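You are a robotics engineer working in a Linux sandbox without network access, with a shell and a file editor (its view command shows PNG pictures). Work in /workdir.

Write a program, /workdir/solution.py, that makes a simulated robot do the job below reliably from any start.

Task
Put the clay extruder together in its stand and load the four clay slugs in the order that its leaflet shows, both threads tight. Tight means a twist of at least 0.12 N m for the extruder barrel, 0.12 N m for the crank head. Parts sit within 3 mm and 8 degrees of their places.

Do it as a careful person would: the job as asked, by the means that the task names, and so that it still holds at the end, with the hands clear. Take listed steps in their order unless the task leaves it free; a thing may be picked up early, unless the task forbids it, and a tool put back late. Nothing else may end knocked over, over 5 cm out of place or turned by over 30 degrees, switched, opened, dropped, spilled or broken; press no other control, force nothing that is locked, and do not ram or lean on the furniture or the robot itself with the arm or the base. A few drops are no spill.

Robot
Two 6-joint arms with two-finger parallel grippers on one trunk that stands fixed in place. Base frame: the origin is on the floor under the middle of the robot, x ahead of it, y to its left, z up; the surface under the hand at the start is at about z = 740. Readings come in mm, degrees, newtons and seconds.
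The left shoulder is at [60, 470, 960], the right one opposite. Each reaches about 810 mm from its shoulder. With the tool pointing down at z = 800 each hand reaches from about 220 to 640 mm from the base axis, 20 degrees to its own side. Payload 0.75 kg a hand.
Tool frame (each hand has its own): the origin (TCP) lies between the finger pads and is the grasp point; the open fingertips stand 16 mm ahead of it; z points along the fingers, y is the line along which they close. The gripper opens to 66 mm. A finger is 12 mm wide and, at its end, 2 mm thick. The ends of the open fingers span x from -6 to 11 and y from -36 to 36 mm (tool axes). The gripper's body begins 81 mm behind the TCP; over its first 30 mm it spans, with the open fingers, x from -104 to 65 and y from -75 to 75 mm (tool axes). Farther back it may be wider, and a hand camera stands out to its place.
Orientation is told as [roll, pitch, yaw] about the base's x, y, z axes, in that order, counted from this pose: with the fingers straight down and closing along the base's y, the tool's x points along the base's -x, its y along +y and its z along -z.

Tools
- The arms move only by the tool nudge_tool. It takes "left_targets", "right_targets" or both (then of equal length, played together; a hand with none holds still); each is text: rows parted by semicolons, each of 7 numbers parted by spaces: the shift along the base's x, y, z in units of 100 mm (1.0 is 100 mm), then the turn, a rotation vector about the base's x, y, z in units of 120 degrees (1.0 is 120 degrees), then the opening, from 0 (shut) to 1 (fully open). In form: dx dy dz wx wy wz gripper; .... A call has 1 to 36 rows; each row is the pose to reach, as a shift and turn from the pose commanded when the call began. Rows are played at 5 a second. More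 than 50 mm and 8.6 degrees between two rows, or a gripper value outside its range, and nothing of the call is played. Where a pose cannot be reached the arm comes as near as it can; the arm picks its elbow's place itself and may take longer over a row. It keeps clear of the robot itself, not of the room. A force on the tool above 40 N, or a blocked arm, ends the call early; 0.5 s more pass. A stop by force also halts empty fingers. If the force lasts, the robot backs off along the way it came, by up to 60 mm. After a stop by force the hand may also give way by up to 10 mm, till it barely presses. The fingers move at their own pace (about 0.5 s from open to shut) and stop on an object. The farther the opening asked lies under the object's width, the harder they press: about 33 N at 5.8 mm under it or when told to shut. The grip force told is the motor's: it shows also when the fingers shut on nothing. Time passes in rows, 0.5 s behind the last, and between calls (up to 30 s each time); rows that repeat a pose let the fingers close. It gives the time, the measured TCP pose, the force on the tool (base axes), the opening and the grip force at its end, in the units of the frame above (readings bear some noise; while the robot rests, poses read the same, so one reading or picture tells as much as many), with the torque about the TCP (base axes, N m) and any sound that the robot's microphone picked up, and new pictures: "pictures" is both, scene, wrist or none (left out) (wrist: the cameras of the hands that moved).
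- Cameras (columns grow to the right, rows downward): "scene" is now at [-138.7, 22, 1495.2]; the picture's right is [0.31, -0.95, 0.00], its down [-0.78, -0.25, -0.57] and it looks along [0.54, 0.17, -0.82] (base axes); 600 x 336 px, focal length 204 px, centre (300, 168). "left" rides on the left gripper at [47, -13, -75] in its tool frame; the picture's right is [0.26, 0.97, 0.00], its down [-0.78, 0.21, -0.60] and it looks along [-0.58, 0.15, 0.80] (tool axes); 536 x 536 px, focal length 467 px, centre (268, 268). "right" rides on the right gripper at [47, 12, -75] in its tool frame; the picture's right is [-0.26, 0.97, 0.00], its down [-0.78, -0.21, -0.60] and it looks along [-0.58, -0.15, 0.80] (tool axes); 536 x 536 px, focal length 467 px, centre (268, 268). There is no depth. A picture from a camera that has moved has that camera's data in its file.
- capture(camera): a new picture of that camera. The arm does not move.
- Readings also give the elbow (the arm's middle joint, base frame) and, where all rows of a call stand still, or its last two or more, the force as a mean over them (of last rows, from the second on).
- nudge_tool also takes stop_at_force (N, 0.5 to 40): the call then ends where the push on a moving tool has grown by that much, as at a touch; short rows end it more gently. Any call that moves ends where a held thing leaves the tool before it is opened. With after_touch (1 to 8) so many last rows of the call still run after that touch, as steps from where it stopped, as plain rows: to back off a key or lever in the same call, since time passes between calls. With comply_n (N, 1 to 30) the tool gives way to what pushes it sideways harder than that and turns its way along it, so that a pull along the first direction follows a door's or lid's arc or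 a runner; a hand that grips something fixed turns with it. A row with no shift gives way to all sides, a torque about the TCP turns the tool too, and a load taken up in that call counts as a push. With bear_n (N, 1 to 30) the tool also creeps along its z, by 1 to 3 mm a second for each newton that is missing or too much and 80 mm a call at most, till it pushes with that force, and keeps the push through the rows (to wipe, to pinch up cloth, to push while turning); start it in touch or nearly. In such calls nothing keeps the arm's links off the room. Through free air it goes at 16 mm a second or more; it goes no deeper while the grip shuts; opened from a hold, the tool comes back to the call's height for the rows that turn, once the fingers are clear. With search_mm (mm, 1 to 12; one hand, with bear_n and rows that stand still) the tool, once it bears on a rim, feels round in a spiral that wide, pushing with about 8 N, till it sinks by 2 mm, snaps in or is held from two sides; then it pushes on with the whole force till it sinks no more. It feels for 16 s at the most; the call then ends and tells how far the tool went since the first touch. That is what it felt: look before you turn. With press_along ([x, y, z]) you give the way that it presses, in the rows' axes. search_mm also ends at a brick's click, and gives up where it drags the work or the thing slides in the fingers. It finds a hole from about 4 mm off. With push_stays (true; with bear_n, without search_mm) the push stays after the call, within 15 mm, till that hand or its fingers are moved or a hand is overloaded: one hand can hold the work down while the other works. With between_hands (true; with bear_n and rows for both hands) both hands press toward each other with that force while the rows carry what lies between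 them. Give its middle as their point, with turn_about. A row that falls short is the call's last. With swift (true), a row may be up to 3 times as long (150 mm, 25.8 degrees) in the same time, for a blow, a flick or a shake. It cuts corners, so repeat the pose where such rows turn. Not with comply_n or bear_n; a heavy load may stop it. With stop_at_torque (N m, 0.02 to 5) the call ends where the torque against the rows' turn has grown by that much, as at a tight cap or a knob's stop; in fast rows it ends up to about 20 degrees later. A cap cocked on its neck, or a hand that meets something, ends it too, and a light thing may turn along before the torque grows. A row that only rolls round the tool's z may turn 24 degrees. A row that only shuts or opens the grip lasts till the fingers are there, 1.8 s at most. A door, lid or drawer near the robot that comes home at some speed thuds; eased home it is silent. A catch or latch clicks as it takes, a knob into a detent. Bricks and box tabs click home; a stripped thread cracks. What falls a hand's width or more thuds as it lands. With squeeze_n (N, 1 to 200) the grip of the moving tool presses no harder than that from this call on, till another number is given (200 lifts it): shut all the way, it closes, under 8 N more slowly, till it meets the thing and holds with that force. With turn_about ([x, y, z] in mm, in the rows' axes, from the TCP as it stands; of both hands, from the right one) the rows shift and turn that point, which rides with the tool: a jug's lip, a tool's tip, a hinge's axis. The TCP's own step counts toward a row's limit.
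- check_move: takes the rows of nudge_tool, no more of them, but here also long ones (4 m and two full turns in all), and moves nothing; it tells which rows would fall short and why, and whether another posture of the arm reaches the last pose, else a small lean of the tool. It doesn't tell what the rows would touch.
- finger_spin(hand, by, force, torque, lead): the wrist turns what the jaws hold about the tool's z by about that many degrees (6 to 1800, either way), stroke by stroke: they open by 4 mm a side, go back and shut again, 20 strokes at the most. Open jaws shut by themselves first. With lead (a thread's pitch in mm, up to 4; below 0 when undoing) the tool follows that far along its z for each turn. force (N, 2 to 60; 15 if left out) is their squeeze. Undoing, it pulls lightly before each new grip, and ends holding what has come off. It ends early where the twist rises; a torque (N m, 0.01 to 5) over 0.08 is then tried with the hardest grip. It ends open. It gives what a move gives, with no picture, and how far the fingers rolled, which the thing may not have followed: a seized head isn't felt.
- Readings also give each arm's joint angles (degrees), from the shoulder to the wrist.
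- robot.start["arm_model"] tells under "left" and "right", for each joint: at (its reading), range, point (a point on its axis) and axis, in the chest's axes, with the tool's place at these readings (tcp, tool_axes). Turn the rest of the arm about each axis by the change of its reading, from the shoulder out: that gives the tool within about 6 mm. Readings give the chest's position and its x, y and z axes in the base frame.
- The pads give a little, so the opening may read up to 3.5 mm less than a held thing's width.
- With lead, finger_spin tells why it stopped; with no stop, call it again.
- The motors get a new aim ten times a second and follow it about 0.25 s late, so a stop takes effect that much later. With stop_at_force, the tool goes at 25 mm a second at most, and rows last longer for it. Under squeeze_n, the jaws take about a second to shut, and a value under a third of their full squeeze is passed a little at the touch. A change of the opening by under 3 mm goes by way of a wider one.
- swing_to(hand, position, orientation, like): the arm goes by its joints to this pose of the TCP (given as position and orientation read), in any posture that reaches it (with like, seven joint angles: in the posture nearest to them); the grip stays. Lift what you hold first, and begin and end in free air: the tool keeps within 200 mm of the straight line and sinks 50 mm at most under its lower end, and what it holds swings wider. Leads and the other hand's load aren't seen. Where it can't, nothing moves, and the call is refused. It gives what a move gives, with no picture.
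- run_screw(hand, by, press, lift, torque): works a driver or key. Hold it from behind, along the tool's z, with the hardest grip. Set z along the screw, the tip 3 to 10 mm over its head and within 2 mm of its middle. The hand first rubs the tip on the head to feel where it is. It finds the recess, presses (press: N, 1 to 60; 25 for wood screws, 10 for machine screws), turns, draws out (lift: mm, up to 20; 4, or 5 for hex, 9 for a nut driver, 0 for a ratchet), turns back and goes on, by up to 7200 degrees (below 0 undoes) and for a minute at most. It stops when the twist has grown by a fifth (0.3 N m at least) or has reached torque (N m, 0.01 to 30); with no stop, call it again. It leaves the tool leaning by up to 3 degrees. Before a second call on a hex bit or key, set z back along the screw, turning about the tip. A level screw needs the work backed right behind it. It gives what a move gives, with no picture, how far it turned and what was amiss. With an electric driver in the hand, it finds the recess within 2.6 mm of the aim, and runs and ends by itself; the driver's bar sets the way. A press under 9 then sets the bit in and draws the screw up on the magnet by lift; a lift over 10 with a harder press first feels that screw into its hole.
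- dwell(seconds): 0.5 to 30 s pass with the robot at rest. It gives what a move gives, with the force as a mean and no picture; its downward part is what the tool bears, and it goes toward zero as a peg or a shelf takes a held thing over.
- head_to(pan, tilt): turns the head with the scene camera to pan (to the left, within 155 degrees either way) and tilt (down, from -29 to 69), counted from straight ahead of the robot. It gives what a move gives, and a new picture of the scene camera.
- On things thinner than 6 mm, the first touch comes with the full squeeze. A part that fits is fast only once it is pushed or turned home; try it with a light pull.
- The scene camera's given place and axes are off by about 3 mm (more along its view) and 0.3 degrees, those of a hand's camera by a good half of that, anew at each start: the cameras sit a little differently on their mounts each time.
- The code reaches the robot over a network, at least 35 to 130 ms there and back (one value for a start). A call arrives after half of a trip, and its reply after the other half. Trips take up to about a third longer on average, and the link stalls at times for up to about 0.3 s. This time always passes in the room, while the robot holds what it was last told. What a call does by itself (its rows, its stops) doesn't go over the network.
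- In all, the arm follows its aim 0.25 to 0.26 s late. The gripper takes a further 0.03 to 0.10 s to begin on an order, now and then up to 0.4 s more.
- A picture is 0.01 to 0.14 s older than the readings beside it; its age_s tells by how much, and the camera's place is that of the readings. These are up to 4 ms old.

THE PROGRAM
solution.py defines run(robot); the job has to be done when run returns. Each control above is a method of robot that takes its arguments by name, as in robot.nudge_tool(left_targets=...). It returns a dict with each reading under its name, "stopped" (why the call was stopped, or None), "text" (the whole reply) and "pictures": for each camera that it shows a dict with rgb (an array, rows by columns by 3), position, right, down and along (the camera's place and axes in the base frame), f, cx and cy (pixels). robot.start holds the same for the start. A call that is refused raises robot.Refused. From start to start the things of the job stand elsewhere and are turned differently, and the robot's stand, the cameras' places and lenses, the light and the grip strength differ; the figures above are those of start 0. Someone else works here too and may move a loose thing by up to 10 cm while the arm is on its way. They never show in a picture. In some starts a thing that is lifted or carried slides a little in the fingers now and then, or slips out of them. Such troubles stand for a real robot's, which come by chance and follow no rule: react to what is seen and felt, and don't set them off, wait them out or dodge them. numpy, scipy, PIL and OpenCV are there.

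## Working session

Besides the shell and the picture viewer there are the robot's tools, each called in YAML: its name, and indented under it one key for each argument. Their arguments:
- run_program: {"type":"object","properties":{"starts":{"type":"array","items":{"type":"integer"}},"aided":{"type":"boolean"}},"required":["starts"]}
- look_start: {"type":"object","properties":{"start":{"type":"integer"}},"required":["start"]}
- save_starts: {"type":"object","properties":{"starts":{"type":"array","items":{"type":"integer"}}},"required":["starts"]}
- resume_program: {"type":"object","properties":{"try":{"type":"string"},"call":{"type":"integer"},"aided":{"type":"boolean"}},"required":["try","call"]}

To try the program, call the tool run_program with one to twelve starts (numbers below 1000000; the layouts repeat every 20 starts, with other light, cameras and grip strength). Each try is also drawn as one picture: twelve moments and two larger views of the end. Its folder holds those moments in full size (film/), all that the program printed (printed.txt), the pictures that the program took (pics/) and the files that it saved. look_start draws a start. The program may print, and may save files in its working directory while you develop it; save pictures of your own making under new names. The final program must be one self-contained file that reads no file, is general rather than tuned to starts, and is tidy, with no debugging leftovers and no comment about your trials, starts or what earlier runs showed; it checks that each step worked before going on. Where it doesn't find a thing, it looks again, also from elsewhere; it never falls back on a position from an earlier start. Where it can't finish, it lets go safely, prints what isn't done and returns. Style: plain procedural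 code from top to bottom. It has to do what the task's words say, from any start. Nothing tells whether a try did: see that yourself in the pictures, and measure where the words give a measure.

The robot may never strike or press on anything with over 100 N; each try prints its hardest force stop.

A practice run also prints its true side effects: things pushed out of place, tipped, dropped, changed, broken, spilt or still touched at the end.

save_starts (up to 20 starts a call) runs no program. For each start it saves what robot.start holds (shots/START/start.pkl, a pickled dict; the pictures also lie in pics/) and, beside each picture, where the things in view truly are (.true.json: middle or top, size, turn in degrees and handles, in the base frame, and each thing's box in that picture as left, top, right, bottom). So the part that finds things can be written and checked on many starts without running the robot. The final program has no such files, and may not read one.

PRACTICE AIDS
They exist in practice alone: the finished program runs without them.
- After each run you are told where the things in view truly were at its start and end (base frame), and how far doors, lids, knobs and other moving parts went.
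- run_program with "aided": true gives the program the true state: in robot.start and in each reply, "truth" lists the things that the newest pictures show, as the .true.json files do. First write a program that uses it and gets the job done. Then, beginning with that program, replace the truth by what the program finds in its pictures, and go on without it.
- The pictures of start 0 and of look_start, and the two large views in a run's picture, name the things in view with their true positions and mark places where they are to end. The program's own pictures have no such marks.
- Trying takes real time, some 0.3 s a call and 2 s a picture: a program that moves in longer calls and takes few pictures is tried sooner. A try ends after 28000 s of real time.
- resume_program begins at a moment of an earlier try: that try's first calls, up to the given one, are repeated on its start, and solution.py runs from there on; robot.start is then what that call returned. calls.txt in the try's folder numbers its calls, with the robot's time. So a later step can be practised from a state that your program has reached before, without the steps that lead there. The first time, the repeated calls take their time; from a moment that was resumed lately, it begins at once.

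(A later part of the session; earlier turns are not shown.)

```bash
cd /workdir && cat dev/src/00_head.py dev/src/10_parts.py dev/src/20_fit.py dev/src/25_spot.py
```

```text
"""Put the clay extruder together in its stand, load the slugs, and tighten both threads.

Lengths are in mm and angles in degrees. A pose is a rotation matrix R and a position p.
The arms are soft and their readings are off, so every target is measured with the hand's own
camera, by fitting the known shapes to its picture, and the hand is then steered to it in small steps.
"""
import contextlib
import itertools

import cv2
import numpy as np
from scipy.spatial import ConvexHull
from scipy.spatial.transform import Rotation

TABLE = 740.0
UP = np.array([0.0, 0.0, 1.0])
DOWN = np.diag([-1.0, 1.0, -1.0])


class Trouble(Exception):
    """A step did not work."""


# ---------------------------------------------------------------- geometry

def turn(vector):
    """The rotation matrix of a rotation vector."""
    return cv2.Rodrigues(np.radians(np.asarray(vector, float)))[0]


def turn_of(matrix):
    """The rotation vector of a rotation matrix."""
    return Rotation.from_matrix(matrix).as_rotvec(degrees=True)


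def heading(vector):
    return np.degrees(np.arctan2(vector[1], vector[0]))


def lean(R):
    """The angle between a frame's z axis and the vertical."""
    return np.degrees(np.arccos(np.clip(R[2, 2], -1, 1)))


def wrapped(angle, period=360.0):
    return (angle + period / 2) % period - period / 2


def pointing(yaw, tilt):
    """A tool orientation: fingers down, swung forward by tilt, then turned about the vertical by yaw."""
    return turn(UP * yaw) @ turn([0, -tilt, 0]) @ DOWN


def loop(radius, z, sides=36):
    """A closed level polygon round the z axis; with six sides, its flats face along x."""
    angles = (np.arange(sides + 1) + 0.5) * 2 * np.pi / sides
    radius = radius / np.cos(np.pi / sides) if sides == 6 else radius
    return np.c_[radius * np.cos(angles), radius * np.sin(angles), np.full(sides + 1, float(z))]


def lathe(profile, sides=36):
    """The corners of a convex solid with this profile of (radius, height) pairs."""
    return np.vstack([loop(radius, z, sides)[:-1] for radius, z in profile])


def cylinder(radius, low, high, bevel=0.0, sides=36):
    """The corners of an upright cylinder or prism with bevelled ends."""
    return lathe([(radius - bevel, low), (radius, low + bevel), (radius, high - bevel), (radius - bevel, high)], sides)


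def box(low, high, bevel=0.0):
    """The corners of a box with bevelled edges."""
    signs = np.array(list(itertools.product((-1, 1), repeat=3)))
    middle, half = (np.array(high) + low) / 2, (np.array(high) - low) / 2
    return np.vstack([middle + signs * (half - bevel + bevel * axis) for axis in np.eye(3)])


def make_shape(solids, creases=(), sunk=0.0):
    """A shape: convex solids, and lines on them that show as edges, up to `sunk` below their tops."""
    lowered = [np.c_[points[:, :2], np.minimum(points[:, 2], points[:, 2].max() - sunk)] for points in solids]
    planes = [np.unique(ConvexHull(points).equations.round(4), axis=0) for points in lowered]
    return dict(solids=list(solids), creases=list(creases), planes=planes)


def placed(shape, R, p):
    return dict(solids=[points @ R.T + p for points in shape["solids"]],
                creases=[points @ R.T + p for points in shape["creases"]],
                planes=[np.c_[planes[:, :3] @ R.T, planes[:, 3] - planes[:, :3] @ R.T @ p] for planes in shape["planes"]])


def raised(shape, z):
    return placed(shape, np.eye(3), UP * z)


def joined(shapes):
    return {key: [item for shape in shapes for item in shape[key]] for key in ("solids", "creases", "planes")}


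# ---------------------------------------------------------------- the things of the job

STAND = make_shape([box([-54.6, -75, -1.1], [54.6, 75, 13.9], 1.4), lathe([(23.1, 35.8), (23.1, 50.75)], 6),
                    box([22, -14, 13], [46.6, 14, 51], 2)],
                   [loop(17.85, 50.75, 6), loop(16.4, 49.6, 6), loop(23.1, 50.75, 6)], 1.6)
NOZZLE = make_shape([cylinder(15.87, 0, 18, 0.9, 6)], [loop(13.05, 16.7), loop(14.3, 18), loop(7.2, 0)], 1.5)
DIE = make_shape([cylinder(12.3, 0, 4, 0.7)], [loop(2.7, 4, 4)], 0.5)
BARREL = make_shape([cylinder(12.6, 0, 85, 0.7), cylinder(14.9, 50.2, 68.6)], [loop(11.2, 85), loop(14.9, 68.6)], 1.0)
SLUG = make_shape([cylinder(9.2, 0, 15, 1.2)], [loop(9.1, 13.9)], 0.7)
PISTON = make_shape([cylinder(9.3, 0, 16, 1.0)], [loop(8.4, 16)], 1.2)
CRANK = make_shape([cylinder(16.87, 0, 18.2, 1.0), cylinder(3.95, 17, 70, 0, 16), cylinder(6.4, 66.4, 79.4, 0.8, 20)]
                   + [cylinder(*size)[:, [0, 2, 1]] + UP * 73 for size in
                      ((2.65, -30, 30, 0, 12), (4.8, 27.6, 37, 1, 16), (4.8, -37, -27.6, 1, 16))])

# The leaflet's frame has its origin in the middle of its foot. A place on it is (0, to the left, up the page).
PAGE = turn([0, 30, 0])
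LEAFLET = make_shape([box([0, -210, 2], [1, 210, 305]) @ PAGE.T],
                     [np.array([[0, -106, 17], [0, -197, 17], [0, -197, 84], [0, -106, 84], [0, -106, 17]]) @ PAGE.T])
SLUG_ICONS = [(0, left, 175) for left in (110, 10, -90, -190)]

# Colours as tints: the logarithms of red to green, blue to green and brightness, against the background.
TINTS = dict(purple=(0.24, 0.73, -0.2), pink=(0.8, 0.5, -0.12), white=(0.09, 0.08, 0.3), black=(0, 0.03, -0.5),
             brass=(0.21, -0.47, -0.22), blue=(-0.48, 0.52, -0.4), brown=(0.31, -0.08, -0.33), teal=(-0.09, 0.06, -0.07),
             steel=(0.1, 0.11, 0))
SLUG_COLOURS = ("purple", "white", "pink", "black")

# What else may stand about: something small, and the neighbours' leaflets on both sides of the job's own.
SMALL_THING = cylinder(13, 0, 17)
NEIGHBOURS = make_shape([box([0, y, 0], [60, y + 500, 305]) @ PAGE.T for y in (-780, 280)])

# The block that carries the robot's arms hangs over the near edge of the table, and shades a strip of it.
BASE_EDGE, BASE_TOP, SHADE_EDGE = 172.0, 835.0, 220.0
BASE = make_shape([box([-200, -600, 0], [BASE_EDGE, 600, BASE_TOP])])

# marks: what shows from afar, as (colour or None for any, height, radius, weight).
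# body: the colour of its thickest piece, and the height of that piece's middle.
# grip: the height on the part that goes between the pads, and where that lies in the tool's frame (x, z).
# twist: the same for screwing the part in. width: its width at the grip. squeeze and weight are in N.
# period: the pads may close along the part's x axis and at every multiple of this angle from it; 0 for any angle.
# entering: how deep it is lowered into the mouth, the least depth that shows it went in, and how hard it is pressed.
# rest, seat: the height of its foot over the table when it is put in, and when it is home; loose parts have neither.
PARTS = {
    "nozzle": dict(shape=NOZZLE, height=18, width=32, grip=(10, 3, 16), period=60, squeeze=30, weight=0.2,
                   entering=(7.5, 4, 2), rest=42, seat=42, body=("blue", 9), marks=[("blue", 11, 18, 1.0)]),
    "die": dict(shape=DIE, height=4, width=24.6, grip=(-0.3, 3, 16), period=0, squeeze=15, weight=0.1,
                entering=(0, 0, 0), body=("steel", 2), marks=[("brown", 3, 26, 1.6)]),
    "barrel": dict(shape=BARREL, height=85, width=25.2, grip=(24, 3, 10), twist=(59, 0, 5), period=0, squeeze=35,
                   weight=0.4, entering=(6, 2, 1), rest=55.5, seat=50.7, body=("black", 59),
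                   marks=[("black", 55, 14, 0.7), (None, 84, 12, 0.3), (None, 8, 13, 0.5), (None, -25, 10, -0.3)]),
    "piston": dict(shape=PISTON, height=16, width=18.6, grip=(8.5, 3, 16), period=0, squeeze=20, weight=0.3,
                   entering=(5.5, 2.5, 1), body=("brass", 8), marks=[("brass", 9, 11, 1.0)]),
    "crank": dict(shape=CRANK, height=79, width=34, grip=(10, 3, 11), twist=(9, 0, 11), period=180, squeeze=35,
                  weight=0.5, entering=(6, 2, 1), rest=130, seat=125.5, body=("blue", 9),
                  marks=[("blue", 9, 18, 0.8), (None, 45, 5, 0.5), (None, 73, 8, 0.3)]),
}
PARTS.update({colour: dict(shape=SLUG, height=15, width=18.4, grip=(8, 3, 16), period=0, squeeze=12, weight=0.1,
                           entering=(5.5, 2.5, 1), body=(colour, 7.5), marks=[(colour, 9, 11, 1.0)])
              for colour in SLUG_COLOURS})
TALL_PARTS = ("crank", "barrel")


# ---------------------------------------------------------------- fitting shapes to pictures

def project(view, points):
    """Pixel coordinates of base-frame points."""
    local = (np.asarray(points, float) - view["p"]) @ view["R"]
    return local[..., :2] / np.maximum(local[..., 2:], 1.0) * view["f"] + view["c"]


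def at_height(view, pixels, z):
    """The base-frame points at height z that lie behind these pixels."""
    flat = (np.asarray(pixels, float) - view["c"]) / view["f"]
    rays = np.concatenate([flat, np.ones_like(flat[..., :1])], -1) @ view["R"].T
    return view["p"] + rays * (z - view["p"][2]) / np.minimum(rays[..., 2:], -1e-3)


def sample(image, pixels):
    pixels = np.asarray(pixels, np.float32)
    return cv2.remap(image, pixels[..., 0], pixels[..., 1], cv2.INTER_LINEAR, borderMode=cv2.BORDER_REPLICATE)


def visible(view, pixels):
    """Which pixels lie inside the picture and are not covered by the hand or its load."""
    rows, columns = view["covered"].shape
    u, v = np.round(pixels).astype(int).T
    inside = (u > 3) & (v > 3) & (u < columns - 4) & (v < rows - 4)
    return inside & (view["covered"][np.clip(v, 0, rows - 1), np.clip(u, 0, columns - 1)] == 0)


def outlines(view, shape, R, p):
    """The lines of a shape that may show as edges: each solid's silhouette, then the creases."""
    lines = []
    for points in shape["solids"]:
        order = cv2.convexHull(project(view, points @ R.T + p).astype(np.float32), returnPoints=False)[:, 0]
        lines.append(points[np.append(order, order[0])])
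    return lines + shape["creases"]


def edge_points(view, shape, R, p, spacing=4.0):
    """Visible points along a shape's edges: in its own frame, in pixels, their normals, and their lines."""
    points, normals, owners = [], [], []
    for owner, line in enumerate(outlines(view, shape, R, p)):
        steps = np.diff(project(view, line @ R.T + p), axis=0)
        lengths = np.linalg.norm(steps, axis=1) + 1e-9
        ends = np.cumsum(lengths)
        along = np.arange(spacing / 2, min(ends[-1], 4000.0), spacing)
        k = np.searchsorted(ends, along)
        points.append(line[k + 1] - (line[k + 1] - line[k]) * ((ends[k] - along) / lengths[k])[:, None])
        normals.append(steps[k][:, ::-1] * [1, -1] / lengths[k, None])
        owners.append(np.full(len(k), owner))
    points, normals, owners = np.vstack(points), np.vstack(normals), np.concatenate(owners)
    pixels = project(view, points @ R.T + p)
    keep = visible(view, pixels)
    points, pixels, normals, owners = points[keep], pixels[keep], normals[keep], owners[keep]
    to_eye = R.T @ (view["p"] - p) - points
    keep = np.ones(len(points), bool)
    for planes in shape["planes"]:
        facing = to_eye @ planes[:, :3].T
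        cross = -(points @ planes[:, :3].T + planes[:, 3] + 0.15) / np.where(np.abs(facing) < 1e-9, 1e-9, facing)
        keep &= np.where(facing < 0, cross, 0).max(1).clip(0) >= np.where(facing >= 0, cross, 1).min(1)
    return points[keep], pixels[keep], normals[keep], owners[keep]


def edge_profiles(view, pixels, normals, reach):
    """Offsets along each normal, and how clear an edge lies at each of them (0 to 1)."""
    offsets = np.arange(-reach - 1.5, reach + 1.6, 0.5)
    line = pixels[:, None] + offsets[None, :, None] * normals[:, None]
    sideways = normals[:, None, ::-1] * [1, -1]
    colour = sum(sample(view["smooth"], line + k * sideways) for k in (-1.5, 0.0, 1.5)) / 3
    change = np.linalg.norm(colour[:, 4:] - colour[:, :-4], axis=2)
    before, middle, after = change[:, :-2], change[:, 1:-1], change[:, 2:]
    peak = (middle >= before) & (middle > after)
    shift = 0.25 * (before - after) / np.minimum(before - 2 * middle + after, -1e-6)
    contrast = middle / (colour[:, 3:-3].mean(2) + 25)
    return offsets[3:-3] + np.where(peak, shift, 0), peak * contrast ** 2 / (contrast ** 2 + 0.12 ** 2)


def best_shift(view, pixels, normals, reach):
    """The shift in pixels that lays the most edge points on edges."""
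    offsets, clear = edge_profiles(view, pixels, normals, int(reach * 1.5))
    clear = cv2.GaussianBlur(clear.astype(np.float32), (11, 1), 2.5)
    grid = np.arange(-reach, reach + 0.1, 1.5)
    shifts = np.stack(np.meshgrid(grid, grid), -1).reshape(-1, 2)
    index = np.round(shifts @ normals.T * 2 + (clear.shape[1] - 1) / 2).astype(int)
    score = clear[np.arange(len(pixels)), index.clip(0, clear.shape[1] - 1)].sum(1)
    return shifts[np.argmax(score * (1 - 0.1 * (shifts ** 2).sum(1) / reach ** 2))]


def fit_shape(view, shape, R, p, spread, search=0):
    """Move a shape from the pose R, p until its edges lie on those of the picture.

    spread: how far the pose may be off (mm along, then degrees about, the base axes).
    search: how many pixels off it may be at first.
    Gives the pose, the share of edge points that met an edge, their number, and the covariance.
    """
    R_given, p_given = R, np.array(p, float)
    p = p_given.copy()
    spread = np.maximum(spread, 1e-3)
    prior = np.diag(1.0 / spread ** 2)
    result = dict(R=R, p=p, share=0.0, count=0, cov=np.linalg.inv(prior))
    for reach, widths in ((search, ()), (8, (4, 3, 2)), (5, (2, 1.5, 1)), (3, (1, 0.8, 0.7))):
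        points, pixels, normals, _ = edge_points(view, shape, R, p)
        if len(points) < 12:
            return result
        if not widths:
            if reach:
                middle = R @ points.mean(0) + p
                slope = (project(view, middle + np.diag(spread[:3])) - project(view, middle)).T
                p = p + spread[:3] * (np.linalg.pinv(slope) @ best_shift(view, pixels, normals, reach))
            continue
        offsets, clear = edge_profiles(view, pixels, normals, reach)
        for width in np.repeat(widths, 2):
            arms = points @ R.T
            local = (arms + p - view["p"]) @ view["R"]
            flat = local[:, :2] / local[:, 2:]
            moved = ((flat * view["f"] + view["c"] - pixels) * normals).sum(1)
            slope = np.c_[normals, -(flat * normals).sum(1)] * view["f"] / local[:, 2:] @ view["R"].T
            jacobian = np.c_[slope, np.radians(np.cross(arms, slope))]
            gaps = offsets - moved[:, None]
            match = clear * np.exp(-0.5 * (gaps / width) ** 2)
            total = match.sum(1) + 1e-9
            weight = total / (total + 0.25) / (4 * width ** 2)
            information = jacobian.T * weight @ jacobian + prior
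            drift = np.r_[p - p_given, turn_of(R @ R_given.T)]
            step = np.linalg.solve(information, jacobian.T @ (weight * (match * gaps).sum(1) / total) - prior @ drift)
            R, p = turn(step[3:]) @ R, p + step[:3]
    met = (clear * (np.abs(gaps) < 1.3)).max(1)
    return dict(R=R, p=p, share=float(np.minimum(2 * met, 1).mean()), count=len(points), cov=np.linalg.inv(information))


def cover(view, shape, R, p, margin=5):
    """Mark the part of the picture that a shape hides."""
    for points in shape["solids"]:
        hull = cv2.convexHull(project(view, points @ R.T + p).clip(-9000, 9000).astype(np.int32))
        cv2.fillConvexPoly(view["covered"], hull, 1)
        cv2.polylines(view["covered"], [hull], True, 1, 2 * margin)


# ---------------------------------------------------------------- finding things by their colours

CELL = 2.0
GRID = np.stack(np.meshgrid(np.arange(120, 780, CELL), np.arange(-560, 560, CELL), indexing="ij"), -1)


def make_view(picture):
    left, _, right = np.linalg.svd(np.array([picture["right"], picture["down"], picture["along"]]).T)
    rgb = np.asarray(picture["rgb"], np.float32)
    return dict(R=left @ right, p=np.array(picture["position"], float), f=picture["f"],
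                c=np.array([picture["cx"], picture["cy"]]) - 0.5, smooth=cv2.GaussianBlur(rgb, (0, 0), 0.6),
                covered=np.zeros(rgb.shape[:2], np.uint8))


def tints_of(colours, background):
    """Tints against a background colour. Darkness counts for less, since shade darkens everything."""
    red, green, blue = np.moveaxis(np.log((colours + 8) / (background + 8)), -1, 0)
    brightness = (red + green + blue) / 3
    return np.stack([red - green, blue - green, np.maximum(brightness, 0.35 * brightness)], -1).astype(np.float32)


def likeness(tints, colour):
    """How much of a colour each tint holds, from 0 to 1; for None, how much it stands out at all."""
    if colour is None:
        return np.clip(np.linalg.norm(tints, axis=-1) / 0.2 - 0.3, 0, 1)
    wanted = np.array(TINTS[colour], np.float32)
    along = tints @ wanted / (wanted @ wanted)
    across = np.linalg.norm(tints - along[..., None] * wanted, axis=-1)
    return np.clip(along, 0, 1) * np.exp(-(across / (0.05 + 0.3 * np.linalg.norm(wanted))) ** 2)


def from_above(view, image, height):
    """An image of this view redrawn over the grid, as it would be if all lay at this height over the table."""
    pixels = project(view, np.dstack([GRID, np.full(GRID.shape[:2], TABLE + height)]))
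    seen = visible(view, pixels.reshape(-1, 2)).reshape(GRID.shape[:2])
    return sample(image, pixels), seen


def table_tints(view, area):
    """The picture's tints against the table, whose colour is the usual one in this area of the grid."""
    colours, seen = from_above(view, view["smooth"], 0)
    colours = colours[seen & area] if (seen & area).any() else view["smooth"].reshape(-1, 3)
    return tints_of(view["smooth"], np.median(colours, axis=0))


def standing_out(view, image, height, radius):
    """For each grid cell, by how much an image is higher in a disc there than in the ring round it."""
    values, seen = from_above(view, image, height)
    steps = np.arange(-int((radius + 12) / CELL), int((radius + 12) / CELL) + 1) * CELL
    distance = np.hypot(*np.meshgrid(steps, steps))
    disc, ring = distance <= 0.8 * radius, (distance > radius + 4) & (distance <= radius + 12)
    return cv2.filter2D((values * seen).astype(np.float32), -1, disc / disc.sum() - ring / ring.sum())


def peaks(scores, least, count):
    """The highest separate peaks of a score over the grid, as (score, place on the table)."""
    tops = np.argwhere((scores > least) & (scores == cv2.dilate(scores, np.ones((13, 13), np.uint8))))
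    found = [(float(scores[row, column]), np.append(GRID[row, column], TABLE)) for row, column in tops]
    return sorted(found, key=lambda peak: -peak[0])[:count]


def work_area(stand, leaflet):
    """1 over the table round the stand, fading outwards; 0 at its socket and behind the leaflet's foot."""
    before_leaflet = (GRID - leaflet[1][:2]) @ leaflet[0][:2, 0] < -6
    local = np.abs((GRID - stand[1][:2]) @ stand[0][:2, :2])
    fading = np.clip(1 - np.maximum(local[..., 1] - 285, 0) / 150, 0.3, 1)
    return (fading * before_leaflet * (local.max(2) < 420) * (local.max(2) > 25)).astype(np.float32)


def spot(job, view, marks):
    """Where the picture shows something with these marks, as (score, place), the best first."""
    tints = table_tints(view, job["area"] == 1)
    scores = [weight * standing_out(view, likeness(tints, colour), height, radius) for colour, height, radius, weight in marks]
    return peaks(sum(scores) * (scores[0] > 0.06) * job["area"], 0.12, 3)


def spot_in_shade(job, view):
    """Where something in the base's shade is lighter than all else that lies so far from the base."""
    values, seen = from_above(view, np.log(view["smooth"].mean(2) + 8), 12)
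    usual = np.ma.median(np.ma.array(values, mask=~seen), axis=1).filled(0)
    strip = (GRID[..., 0] > BASE_EDGE) & (GRID[..., 0] < SHADE_EDGE)
    return peaks(cv2.blur((values - usual[:, None]) * seen, (7, 7)) * strip * job["area"], 0.15, 2)


def find_stand(view):
    """The stand's pose from afar, or None."""
    teal = from_above(view, likeness(table_tints(view, np.abs(GRID - [420, 0]).max(2) < 170), "teal"), 14)[0]
    scores = 2 * cv2.blur(teal, (70, 50)) - cv2.blur(teal, (100, 80))
    fits = [fit_shape(view, STAND, turn(UP * yaw), place, [15, 15, 2, 0.2, 0.2, 10], 4)
            for _, place in peaks(scores, 0.15, 2) for yaw in range(-45, 46, 15)]
    best = max(fits, key=lambda fit: fit["share"], default=None)
    return (turn(UP * heading(best["R"][:, 0])), np.append(best["p"][:2], TABLE)) if best and best["share"] > 0.45 else None


def find_leaflet(view, stand):
    """The pose of the leaflet behind the stand, or None. Its two dark green drawings tell it from others."""
    dark = [(0, left, up) for left in (-113, -128, -175, -190) for up in (24, 50, 77)] + [(0, 170, 215), (0, 130, 212)]
    paper = [(0, left, up) for left in (-98, -20, 20, 80, 120, 180) for up in (24, 50, 77)] + [(0, -130, 8), (0, -180, 8)]
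    brightness = np.log(view["smooth"].mean(2) + 8)
    places = stand + np.array(list(itertools.product(range(80, 320, 5), range(-160, 160, 5), [0])))
    trials = []
    for R in (turn(UP * yaw) for yaw in range(-30, 31, 4)):
        light, shade = (sample(brightness, project(view, places[:, None] + np.array(marks) @ (R @ PAGE).T))
                        for marks in (paper, dark))
        scores = light.mean(1) - light.std(1) - shade.mean(1) - shade.std(1) / 2
        trials.append((scores.max(), R, places[scores.argmax()]))
    fits = [fit_shape(view, LEAFLET, R, p, [10, 10, 3, 0.3, 0.3, 4]) for _, R, p in sorted(trials, key=lambda t: -t[0])[:4]]
    best = max(fits, key=lambda fit: fit["share"])
    return (best["R"], best["p"]) if best["share"] > 0.7 else None


def read_order(view, leaflet):
    """The slugs' colours as the leaflet's steps 5 to 8 show them, or None if that isn't clear."""
    R, p = leaflet

    def colours_at(places):
        return sample(view["smooth"], project(view, p + np.array(places) @ (R @ PAGE).T)[None])[0]

    patch = np.array(list(itertools.product([0], range(-5, 6), range(-5, 6))))
    shown = []
    for icon in SLUG_ICONS:
        paper = np.median(colours_at(patch + icon + [0, 5, -28]), axis=0)
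        red, blue, brightness = tints_of(colours_at(patch + icon), paper).mean(0)
        shown.append("pink" if red > 0.17 else "purple" if blue > 0.13 else "black" if brightness < -0.17 else "white")
    return shown if sorted(shown) == sorted(SLUG_COLOURS) else None


def clutter(job, view):
    """Whatever stands about, as (corners, R, p): low things for small spots, high ones for larger dark patches."""
    tints = table_tints(view, job["area"] == 1)
    spots = standing_out(view, likeness(tints, None), 8, 12) * (job["area"] > 0)
    found = [(SMALL_THING, np.eye(3), place) for _, place in peaks(spots, 0.45, 40)]
    dark, seen = from_above(view, (tints[..., 2] < -0.22).astype(np.uint8), 0)
    dark = cv2.morphologyEx(dark * seen, cv2.MORPH_OPEN, np.ones((5, 5), np.uint8))
    for column, row, width, depth, _ in cv2.connectedComponentsWithStats(dark)[2][1:]:
        if 60 < CELL * min(depth, width) and CELL * max(depth, width) < 170:
            found.append((box([0, 0, 0], [CELL * depth, CELL * width, 65]), np.eye(3), np.append(GRID[row, column], TABLE)))
    return found
```

```bash
cd /workdir && cat dev/src/30_arm.py dev/src/35_clear.py dev/src/40_see.py
```

```text
# ---------------------------------------------------------------- the arms

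JOINT_AXES = np.eye(3)[[2, 1, 1, 0, 1, 0]]
LINK_TO_TOOL = np.array([[0.0, 0.0, 1.0], [0.0, 1.0, 0.0], [-1.0, 0.0, 0.0]])
STIFFNESS = np.array([1.4, 1.4, 2.5, 0.5, 0.7, 0.25])  # of the joints, in N m a degree
FULL_OPENING = 66.0
HAND_BOX = box([-58, -75, -205], [65, 75, -50])


def new_arm(start, side):
    model = start["arm_model"][side]
    shoulder, elbow, wrist, tool = (np.array(point) for point in
                                    (model["point"][1], model["point"][3], model["point"][5], model["tcp"]))
    lengths = np.linalg.norm([elbow - shoulder, wrist - elbow, tool - wrist], axis=1)
    arm = dict(side=side, shoulder=shoulder + start["chest position"], lengths=lengths, offsets=np.zeros(6),
               trim=np.zeros(6), asked=FULL_OPENING, camera=None, load=None, aim=None)
    take_readings(arm, start)
    return arm


def take_readings(arm, reply):
    side = arm["side"]
    R = Rotation.from_euler("xyz", reply[side + "_orientation"], degrees=True).as_matrix() @ DOWN
    arm.update(read=(R, np.array(reply[side + "_position"])), opening=reply[side + "_opening"], reply=reply)


def forward(arm, angles):
    """The tool's pose at these joint angles, and how it changes with each of them."""
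    upper, fore, hand = arm["lengths"]
    R, p, axes, points = np.eye(3), arm["shoulder"], [], []
    for angle, axis, length in zip(angles, JOINT_AXES, (0, upper, fore, 0, hand, 0)):
        axes.append(R @ axis)
        points.append(p)
        R = R @ turn(axis * angle)
        p = p + R[:, 0] * length
    return R @ LINK_TO_TOOL, p, np.vstack([np.radians(np.cross(axes, p - points)).T, np.transpose(axes)])


def inverse(arm, R, p):
    """The joint angles for a pose, elbow up: swing, shoulder, elbow, forearm roll, wrist, hand roll."""
    upper, fore, hand = arm["lengths"]
    wrist = p - hand * R[:, 2] - arm["shoulder"]
    reach = np.linalg.norm(wrist)
    cosines = [(a * a + reach ** 2 - b * b) / (2 * a * reach) for a, b in ((upper, fore), (fore, upper))]
    at_shoulder, at_wrist = np.degrees(np.arccos(np.clip(cosines, -1, 1)))
    rise = np.degrees(np.arcsin(wrist[2] / reach))
    rest = turn([0, rise - at_wrist, 0]) @ turn(-UP * heading(wrist)) @ R @ LINK_TO_TOOL.T
    return np.array([heading(wrist), -rise - at_shoulder, at_shoulder + at_wrist, heading([-rest[2, 0], rest[1, 0]]),
                     np.degrees(np.arccos(np.clip(rest[0, 0], -1, 1))), heading([rest[0, 2], rest[0, 1]])])


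def error_at(arm, R, p):
    """How far the tool truly lies from this reading: a shift and a rotation vector."""
    error = forward(arm, inverse(arm, R, p))[2] @ arm["offsets"]
    return error[:3], error[3:]


def tool_pose(arm):
    """The tool's true pose, as far as the calibration tells it."""
    R, p = arm["read"]
    shift, twist = error_at(arm, R, p)
    return turn(twist) @ R, p + shift


def joints_for(arm, R, p):
    """The joint readings at which the tool truly has this pose."""
    shift, twist = error_at(arm, R, p)
    return inverse(arm, turn(-twist) @ R, p - shift)


def trunk_room(arm, R, p):
    """How far the hand keeps in front of the robot's own base, or above it."""
    if p[0] > 400:
        return np.inf
    R, p, _ = forward(arm, joints_for(arm, R, p))
    return max((HAND_BOX @ R.T + p)[:, 0].min() - 152, p[2] - 890)


def slack(arm, R, p):
    """How far a pose keeps off the base and full stretch (mm), a straight wrist and the joints' limits (degrees)."""
    _, shoulder, elbow, forearm, wrist, hand = inverse(arm, R, p)
    spare = arm["lengths"][:2].sum() - np.linalg.norm(p - arm["lengths"][2] * R[:, 2] - arm["shoulder"])
    return min(-12 - shoulder, spare / 2 - 3, 150 - elbow, 85 - abs(forearm), wrist - 18, 120 - wrist, 168 - abs(hand),
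               trunk_room(arm, R, p))


def command_for(arm, angles, senses=0.0, press=0.0):
    """The pose to command for these joint readings, while the joints move in these senses (-1, 0 or 1).

    It makes up for sag, friction and the load's weight, and has the tool press down so hard (N).
    """
    R, p, jacobian = forward(arm, angles)
    lever = np.linalg.norm((p - 100 * R[:, 2] - arm["shoulder"])[:2]) / 1000
    sag = np.array([0, 3.26 * lever - 0.16, 0.33, 0, 0, 0])
    friction = np.array([0.16, 0.48 + 1.59 * lever, 0.5, 0.15, 0.27, 0.16])
    lift = (PARTS[arm["load"]["name"]]["weight"] if arm["load"] else 0.0) - press
    return forward(arm, angles - sag + senses * friction + arm["trim"] + lift * np.degrees(jacobian[2]) / 1000 / STIFFNESS)[:2]


def take_over(job, arm):
    """Have the arm hold the pose that it has, or one just above. After this its commanded pose is known exactly."""
    robot, side = job["robot"], arm["side"]
    arm["trim"] = np.zeros(6)
    for lift in (0, 15, 40):
        R, p = command_for(arm, inverse(arm, *lifted(arm, arm["read"], arm["read"][1][2] + lift)))
        orientation = Rotation.from_matrix(R @ DOWN).as_euler("xyz", degrees=True)
        try:
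            take_readings(arm, robot.swing_to(hand=side, position=p.tolist(), orientation=orientation.tolist(),
                                              like=list(arm["reply"][side + "_joint angles"])))
        except robot.Refused:
            continue
        arm["aim"] = R, p
        return
    raise Trouble(f"the {side} arm doesn't take its orders")


def play(job, arm, poses, opening=None, **options):
    """Command the tool through these poses, one a row. Gives why the robot stopped, or None."""
    arm["asked"] = arm["asked"] if opening is None else min(opening, FULL_OPENING)
    for first in range(0, len(poses), 36):
        R_aim, p_aim = arm["aim"]
        rows = [[*(p - p_aim) / 100, *turn_of(R @ R_aim.T) / 120, arm["asked"] / FULL_OPENING]
                for R, p in poses[first:first + 36]]
        targets = {arm["side"] + "_targets": "; ".join(" ".join(f"{value:.6f}" for value in row) for row in rows)}
        reply = job["robot"].nudge_tool(**targets, **options)
        take_readings(arm, reply)
        if reply["stopped"] or "out of reach" in reply["text"]:
            take_over(job, arm)
            return reply["stopped"] or "out of reach"
        arm["aim"] = poses[first + len(rows) - 1]
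    return None


def move(job, arm, poses, opening=None, **options):
    """Play poses where nothing should stop the arm."""
    stopped = play(job, arm, poses, opening, **options)
    if stopped:
        raise Trouble(f"the {arm['side']} arm was stopped: {stopped}")


def spaced(pose_at, step):
    """Poses along a way from 0 to 1, eased at both ends, at most `step` mm and 8 degrees apart."""
    count = 1
    while True:
        shares = np.linspace(0, 1, count + 1)
        poses = [pose_at(share) for share in 0.4 * shares + 0.6 * shares ** 2 * (3 - 2 * shares)]
        longest = max(max(np.linalg.norm(q - p) / step, np.linalg.norm(turn_of(S @ R.T)) / 8)
                      for (R, p), (S, q) in zip(poses, poses[1:]))
        if longest <= 1:
            return poses[1:]
        count = int(count * longest) + 1


def straight(start, end, step=30.0):
    twist = turn_of(end[0] @ start[0].T)
    return spaced(lambda share: (turn(twist * share) @ start[0], start[1] + (end[1] - start[1]) * share), step)


def by_joints(arm, start, end, step=45.0):
    first, last = inverse(arm, *start), inverse(arm, *end)
    return spaced(lambda share: forward(arm, first + (last - first) * share)[:2], step)


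def commands(arm, way, press=0.0):
    """The poses to command so that the tool truly goes through those of a way, and then rests without creeping."""
    last, senses, poses = inverse(arm, *arm["read"]), np.zeros(6), [arm["aim"]]
    for pose in way:
        angles = joints_for(arm, *pose)
        moving = np.abs(angles - last) > 0.06
        senses[moving], last[moving] = np.sign(angles - last)[moving], angles[moving]
        poses += straight(poses[-1], command_for(arm, angles, senses, press), 48.0)
    poses += poses[-1:] + straight(poses[-1], command_for(arm, angles, 0.0, press), 48.0)
    return poses[1:] + poses[-1:] * 2


def glide(job, arm, R, p, step=12.0, press=0.0):
    """Move the tool straight to a pose."""
    move(job, arm, commands(arm, straight(tool_pose(arm), (R, p), step), press))


def steer(job, arm, R, p, near=1.0, level=1.5):
    """Move the tool to a pose in free air, and correct it till it is within `near` sideways and `level` in height.

    Where the joints' friction makes it jump to and fro, more and more is allowed.
    """
    miss = np.zeros(3)
    for attempt in range(14):
        R_now, p_now = tool_pose(arm)
        before, miss = miss, p - p_now
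        off = max(np.linalg.norm(miss[:2]) / near, abs(miss[2]) / level, np.linalg.norm(turn_of(R @ R_now.T)) / near)
        if off < max(1, 0.4 + attempt / 7):
            return
        if attempt > 1 and np.linalg.norm(miss) > 8 and np.linalg.norm(miss - before) < 2:
            raise Trouble(f"something is in the {arm['side']} hand's way")
        glide(job, arm, R, p)
        arm["trim"] = arm["trim"] + 0.4 * (joints_for(arm, R, p) - inverse(arm, *arm["read"]))


def press_down(job, arm, R, p, hardest):
    """Lower the tool to a pose, pressing up to so hard (N) where it meets something. Gives how far above it stays."""
    press, gap = 0.0, tool_pose(arm)[1][2] - p[2]
    while press <= hardest and gap > 0.8:
        glide(job, arm, R, p + UP * max(gap - 4, 0), 2.0, press)
        before, gap = gap, tool_pose(arm)[1][2] - p[2]
        if before - gap < 0.7:
            press += max(0.5, press)
    return gap


# ---------------------------------------------------------------- keeping clear

# A finger's cross-sections, as (z, x from, x to, y from, y to), with y counted from its pad.
FINGER = np.array([(16, -2, 8, 0, 1.75), (-24, -15.9, 15.9, 3.7, 19.5), (-60, -28.4, 23, 7, 35.5)])
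# The boxes that hold the rest of the hand: its rail, its camera, the mount behind and the wrist.
HAND_PARTS = [((-35, -75, -111), (35, 75, -81)), ((35, -28, -150), (65, 28, -68)),
              ((-104, -28, -140), (-50, 28, -83)), ((-40, -40, -200), (40, 40, -120))]
SAG = 10.0


def fingers(opening):
    corners = np.array([(x, y + opening / 2, row[0]) for row in FINGER for x in row[1:3] for y in row[3:]])
    return make_shape([corners, corners * [1, -1, 1]])


def skin(low, high):
    """Points over the faces of a box, close enough together that no part fits between them."""
    points = np.array(list(itertools.product(*(np.linspace(a, b, int((b - a) / 20) + 2) for a, b in zip(low, high)))))
    return points[((points == low) | (points == high)).any(1)]


def hand_points(opening):
    """Points over the outside of the hand, in the tool's frame."""
    heights = np.arange(16, -70, -12)
    rows = np.transpose([np.interp(-heights, -FINGER[:, 0], column) for column in FINGER.T])
    edges = np.array([(x, y + opening / 2, row[0]) for row in rows for x in np.linspace(*row[1:3], 3) for y in row[3:]])
    return np.vstack([edges, edges * [1, -1, 1]] + [skin(*corners) for corners in HAND_PARTS])


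def load_points(load):
    """The corners of a held part, in the tool's frame."""
    return np.vstack(PARTS[load["name"]]["shape"]["solids"]) @ load["R"].T + load["p"]


def bulk(points):
    """The faces of an upright prism round these points."""
    normals = np.vstack([loop(1, 0, 12)[:-1], UP, -UP])
    return np.c_[normals, -(points @ normals.T).max(0)]


def obstacles(job, apart_from=None):
    """The faces of all solids that stand about, but for things at one place, and where each solid's faces begin."""
    things = [(solid, *job["stand"]) for solid in assembly(job)["solids"]] + job["clutter"]
    things += [(np.vstack(PARTS[name]["shape"]["solids"]), *pose) for name, pose in job["places"].items()]
    solids = [bulk(points @ R.T + p) for points, R, p in things
              if apart_from is None or np.linalg.norm((p - apart_from)[:2]) > 26]
    solids += placed(LEAFLET, *job["leaflet"])["planes"] + placed(NEIGHBOURS, np.eye(3), job["leaflet"][1])["planes"]
    solids += BASE["planes"]
    return np.vstack(solids), np.cumsum([0] + [len(planes) for planes in solids[:-1]])


def clearance(solids, points):
    """How far these points keep off the solids, at the least."""
    planes, firsts = solids
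    return np.maximum.reduceat(points @ planes[:, :3].T + planes[:, 3], firsts, axis=1).min()


def comfort(arm, solids, points, R, p):
    """How well a pose suits: up to 10 with room to spare, under 0 if out of reach or in touch with something."""
    room = min(slack(arm, R, p), 10.0)
    if room < 0:
        return room
    over_table = (points[points[:, 2] < -25] @ R[2]).min() + p[2] - TABLE
    return min(room, 0.7 * over_table, 0.7 * clearance(solids, points @ R.T + p))


def outward(arm, place):
    """The heading from the arm's shoulder to a place."""
    return heading(place - arm["shoulder"])


def lifted(arm, pose, z=0.0):
    """The pose raised to at least this height, and leaned as far as the arm's reach asks for."""
    R, p = pose[0], np.append(pose[1][:2], max(pose[1][2], z))
    axis = turn(UP * outward(arm, p))[:, 1]
    for angle in range(70):
        leaned = turn(-angle * axis) @ R
        if inverse(arm, leaned, p)[2] > 16:
            break
    return leaned, p


def travel(job, arm, R, p, opening=None):
    """Go to a pose, over whatever stands in the way."""
    start, goal = tool_pose(arm), (R, p)
    solids, points = obstacles(job), hand_points(FULL_OPENING)
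    if arm["load"]:
        points = np.vstack([points, load_points(arm["load"])[::5]])
    ways = []
    for z in np.arange(min(start[1][2], goal[1][2]), TABLE + 330, 20):
        high_start, high_goal = lifted(arm, start, z), lifted(arm, goal, z)
        across = by_joints(arm, high_start, high_goal, 30.0 if arm["load"] else 40.0)
        sweep = [(points @ S.T + q - UP * SAG, trunk_room(arm, S, q)) for S, q in by_joints(arm, high_start, high_goal, 20.0)]
        room = min(min(clearance(solids, swept), swept[:, 2].min() - TABLE, 5 * off_base) for swept, off_base in sweep)
        ways.append((room, straight(start, high_start, 20.0) + across + straight(high_goal, goal, 20.0)))
        if room > 20:
            break
    arm["trim"] = np.zeros(6)
    move(job, arm, commands(arm, max(ways, key=lambda way: way[0])[1]), opening)


def park(job, arm):
    """Take the hand to its own side, out of the head camera's view and the other arm's way."""
    goal = pointing(0, 0), np.array([330, arm["shoulder"][1], TABLE + 260])
    if np.linalg.norm(arm["read"][1] - goal[1]) < 60:
        return
    if job["stand"]:
        travel(job, arm, *goal)
    else:
        move(job, arm, commands(arm, by_joints(arm, arm["read"], goal, 40.0)))


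# ---------------------------------------------------------------- looking with the hand's camera

ORIGIN = np.eye(3), np.zeros(3)
LOWEST_LOOK = TABLE + 135


def tool_view(job, arm):
    """A new picture of the hand's camera, placed in the tool's frame, with the fingers marked as covered."""
    move(job, arm, [arm["aim"]], pictures="wrist")
    view = make_view(arm["reply"]["pictures"][arm["side"]])
    R, p = arm["read"]
    view["R"], view["p"] = arm["camera"] or (R.T @ view["R"], R.T @ (view["p"] - p))
    if not arm["camera"]:
        find_camera(arm, view)
    cover(view, fingers(max(arm["opening"], 17)), *ORIGIN)
    return view


def find_camera(arm, view):
    """Learn how the camera sits on its mount, from where it sees the open fingertips."""
    view["covered"][int(0.62 * len(view["covered"])):] = 1
    fit = fit_shape(view, fingers(arm["opening"]), *ORIGIN, [1.7] * 3 + [0.17] * 3, 20)
    view["covered"][:] = 0
    if fit["share"] > 0.6:
        arm["camera"] = view["R"], view["p"] = fit["R"].T @ view["R"], fit["R"].T @ (view["p"] - fit["p"])


def best_fit(view, shape, starts, spread, search):
    fits = [fit_shape(view, shape, R, p, spread, search) for R, p in starts]
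    return max(fits, key=lambda fit: fit["share"] * min(fit["count"], 40))


def measure_load(arm, view):
    """Measure how the part sits between the pads now. It may have slid along them, or swung about them."""
    load = arm["load"]
    part = PARTS[load["name"]]
    pivot = load["p"] + load["R"][:, 2] * part["grip"][0]
    down = -tool_pose(arm)[0][2] * [1, 0, 1]
    shape = raised(part["shape"], -part["grip"][0])
    for swings, slides, enough in (((0, -6, 6), (0, -3, 3), 0.65), ((0, -10, 10, -20, 20), (0, 3, 6, 9, 13), 0.45)):
        starts = [(turn([0, swing, 0]) @ load["R"], pivot + slide * down) for swing in swings for slide in slides]
        fit = best_fit(view, shape, starts, [2.5, 0.4, 2.5, 0.7, 3, 0.7], 10)
        if fit["share"] > enough and holds(arm, load["name"]):
            load.update(R=fit["R"], p=fit["p"] - fit["R"][:, 2] * part["grip"][0])
            cover(view, part["shape"], load["R"], load["p"], 4)
            return
    raise Trouble(f"the {load['name']} is not in the fingers as it should be")


def holds(arm, name):
    """Whether the fingers have shut on something as wide as this part."""
    return arm["asked"] == 0 and -4.5 < arm["opening"] - PARTS[name]["width"] < 6


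def look(job, arm):
    """A new picture of the hand's camera, placed in the base frame. A held part is measured anew in it."""
    view = tool_view(job, arm)
    if arm["load"]:
        measure_load(arm, view)
    arm["view"] = view
    R, p = tool_pose(arm)
    return dict(view, R=R @ view["R"], p=R @ view["p"] + p)


def look_at(job, arm, target, distance=270.0, swing=0.0, tilt=0.0):
    """Take a picture of a place from afar, with the hand turned as near to swing and tilt as suits, or give None."""
    solids, points = obstacles(job, target), hand_points(FULL_OPENING)
    camera = np.array([47, -12 * np.sign(arm["shoulder"][1]), -75])
    sight = np.array([-0.49, 0.12 * np.sign(arm["shoulder"][1]), 0.86])
    choices = []
    for turned, tilted in itertools.product(range(-80, 81, 20), range(-16, 33, 8)):
        R = pointing(outward(arm, target) + turned, tilted)
        p = target - R @ (camera + distance * sight)
        p[2] = max(p[2], LOWEST_LOOK)
        line = np.linspace(target, p + R @ camera, 30)[2:]
        hidden = clearance(solids, line + UP * 6) < 6
        choices.append((min(comfort(arm, solids, points, R, p - UP * SAG), 8) - 6 * hidden
                        - abs(turned - swing) / 40 - abs(tilted - tilt) / 12, R, p))
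    score, R, p = max(choices, key=lambda choice: choice[0])
    if score < -6:
        return None
    travel(job, arm, R, p, FULL_OPENING)
    return look(job, arm)


def look_down(job, arm, target):
    """Take a picture from straight above a place."""
    solids, points = obstacles(job), hand_points(FULL_OPENING)
    choices = []
    for turned, tilted in itertools.product(range(-160, 161, 20), (-16, -24, -32)):
        R = pointing(outward(arm, target) + turned, tilted)
        p = target + UP * 140 - R @ arm["camera"][1]
        choices.append((comfort(arm, solids, points, R, p - UP * SAG) - abs(turned) / 100, R, p))
    _, R, p = max(choices, key=lambda choice: choice[0])
    travel(job, arm, R, p, FULL_OPENING)
    return look(job, arm)


def calibrate(job):
    """Learn how far each joint lies from its reading, and where the stand is, from several views of the stand."""
    state = np.zeros(18)
    cov = np.diag(np.square([1.5, 1.5, 1.5, 3, 3, 3] * 2 + [15, 15, 0.7, 0.1, 0.1, 6]))
    R_given, p_given = job["stand"]
    shape = raised(STAND, -30)
    for first, arm in zip((0, 6), job["arms"]):
        good = 0
        for distance, swing, tilt in ((310, 0, 0), (230, 60, 0), (230, -60, 0), (260, 0, 24), (220, 0, -8),
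                                      (300, 40, 8), (300, -40, 8)):
            R, p = job["stand"][0], job["stand"][1] + UP * 30
            view = look_at(job, arm, p, distance, swing, tilt)
            if not view:
                continue
            jacobian = forward(arm, inverse(arm, *arm["read"]))[2]
            model = np.c_[np.zeros((6, 12)), np.eye(6)]
            model[:, first:first + 6] = -jacobian
            model[:3, first:first + 6] -= np.radians(np.cross(jacobian[3:].T, p - arm["read"][1])).T
            doubt = model @ cov @ model.T + np.diag(np.square([1, 1, 1, 0.3, 0.3, 0.3]))
            errors = np.random.default_rng(0).multivariate_normal(np.zeros(6), doubt, 10 if good else 40)
            fit = best_fit(view, shape, [(turn(error[3:]) @ R, p + error[:3]) for error in errors],
                           2 * np.sqrt(np.diag(doubt)) + 1, 20 if good else 45)
            if fit["share"] < 0.5 or not arm["camera"]:
                continue
            gain = cov @ model.T @ np.linalg.inv(doubt + 2 * fit["cov"])
            state += gain @ np.r_[fit["p"] - p, turn_of(fit["R"] @ R.T)]
            cov -= gain @ model @ cov
            job["arms"][0]["offsets"], job["arms"][1]["offsets"] = state[:6].copy(), state[6:12].copy()
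            job["stand"] = turn(state[15:]) @ R_given, p_given + state[12:15]
            good += 1
            if good == 5:
                break
        park(job, arm)
        if good < 3:
            raise Trouble(f"the {arm['side']} hand's camera doesn't make out the stand")
```

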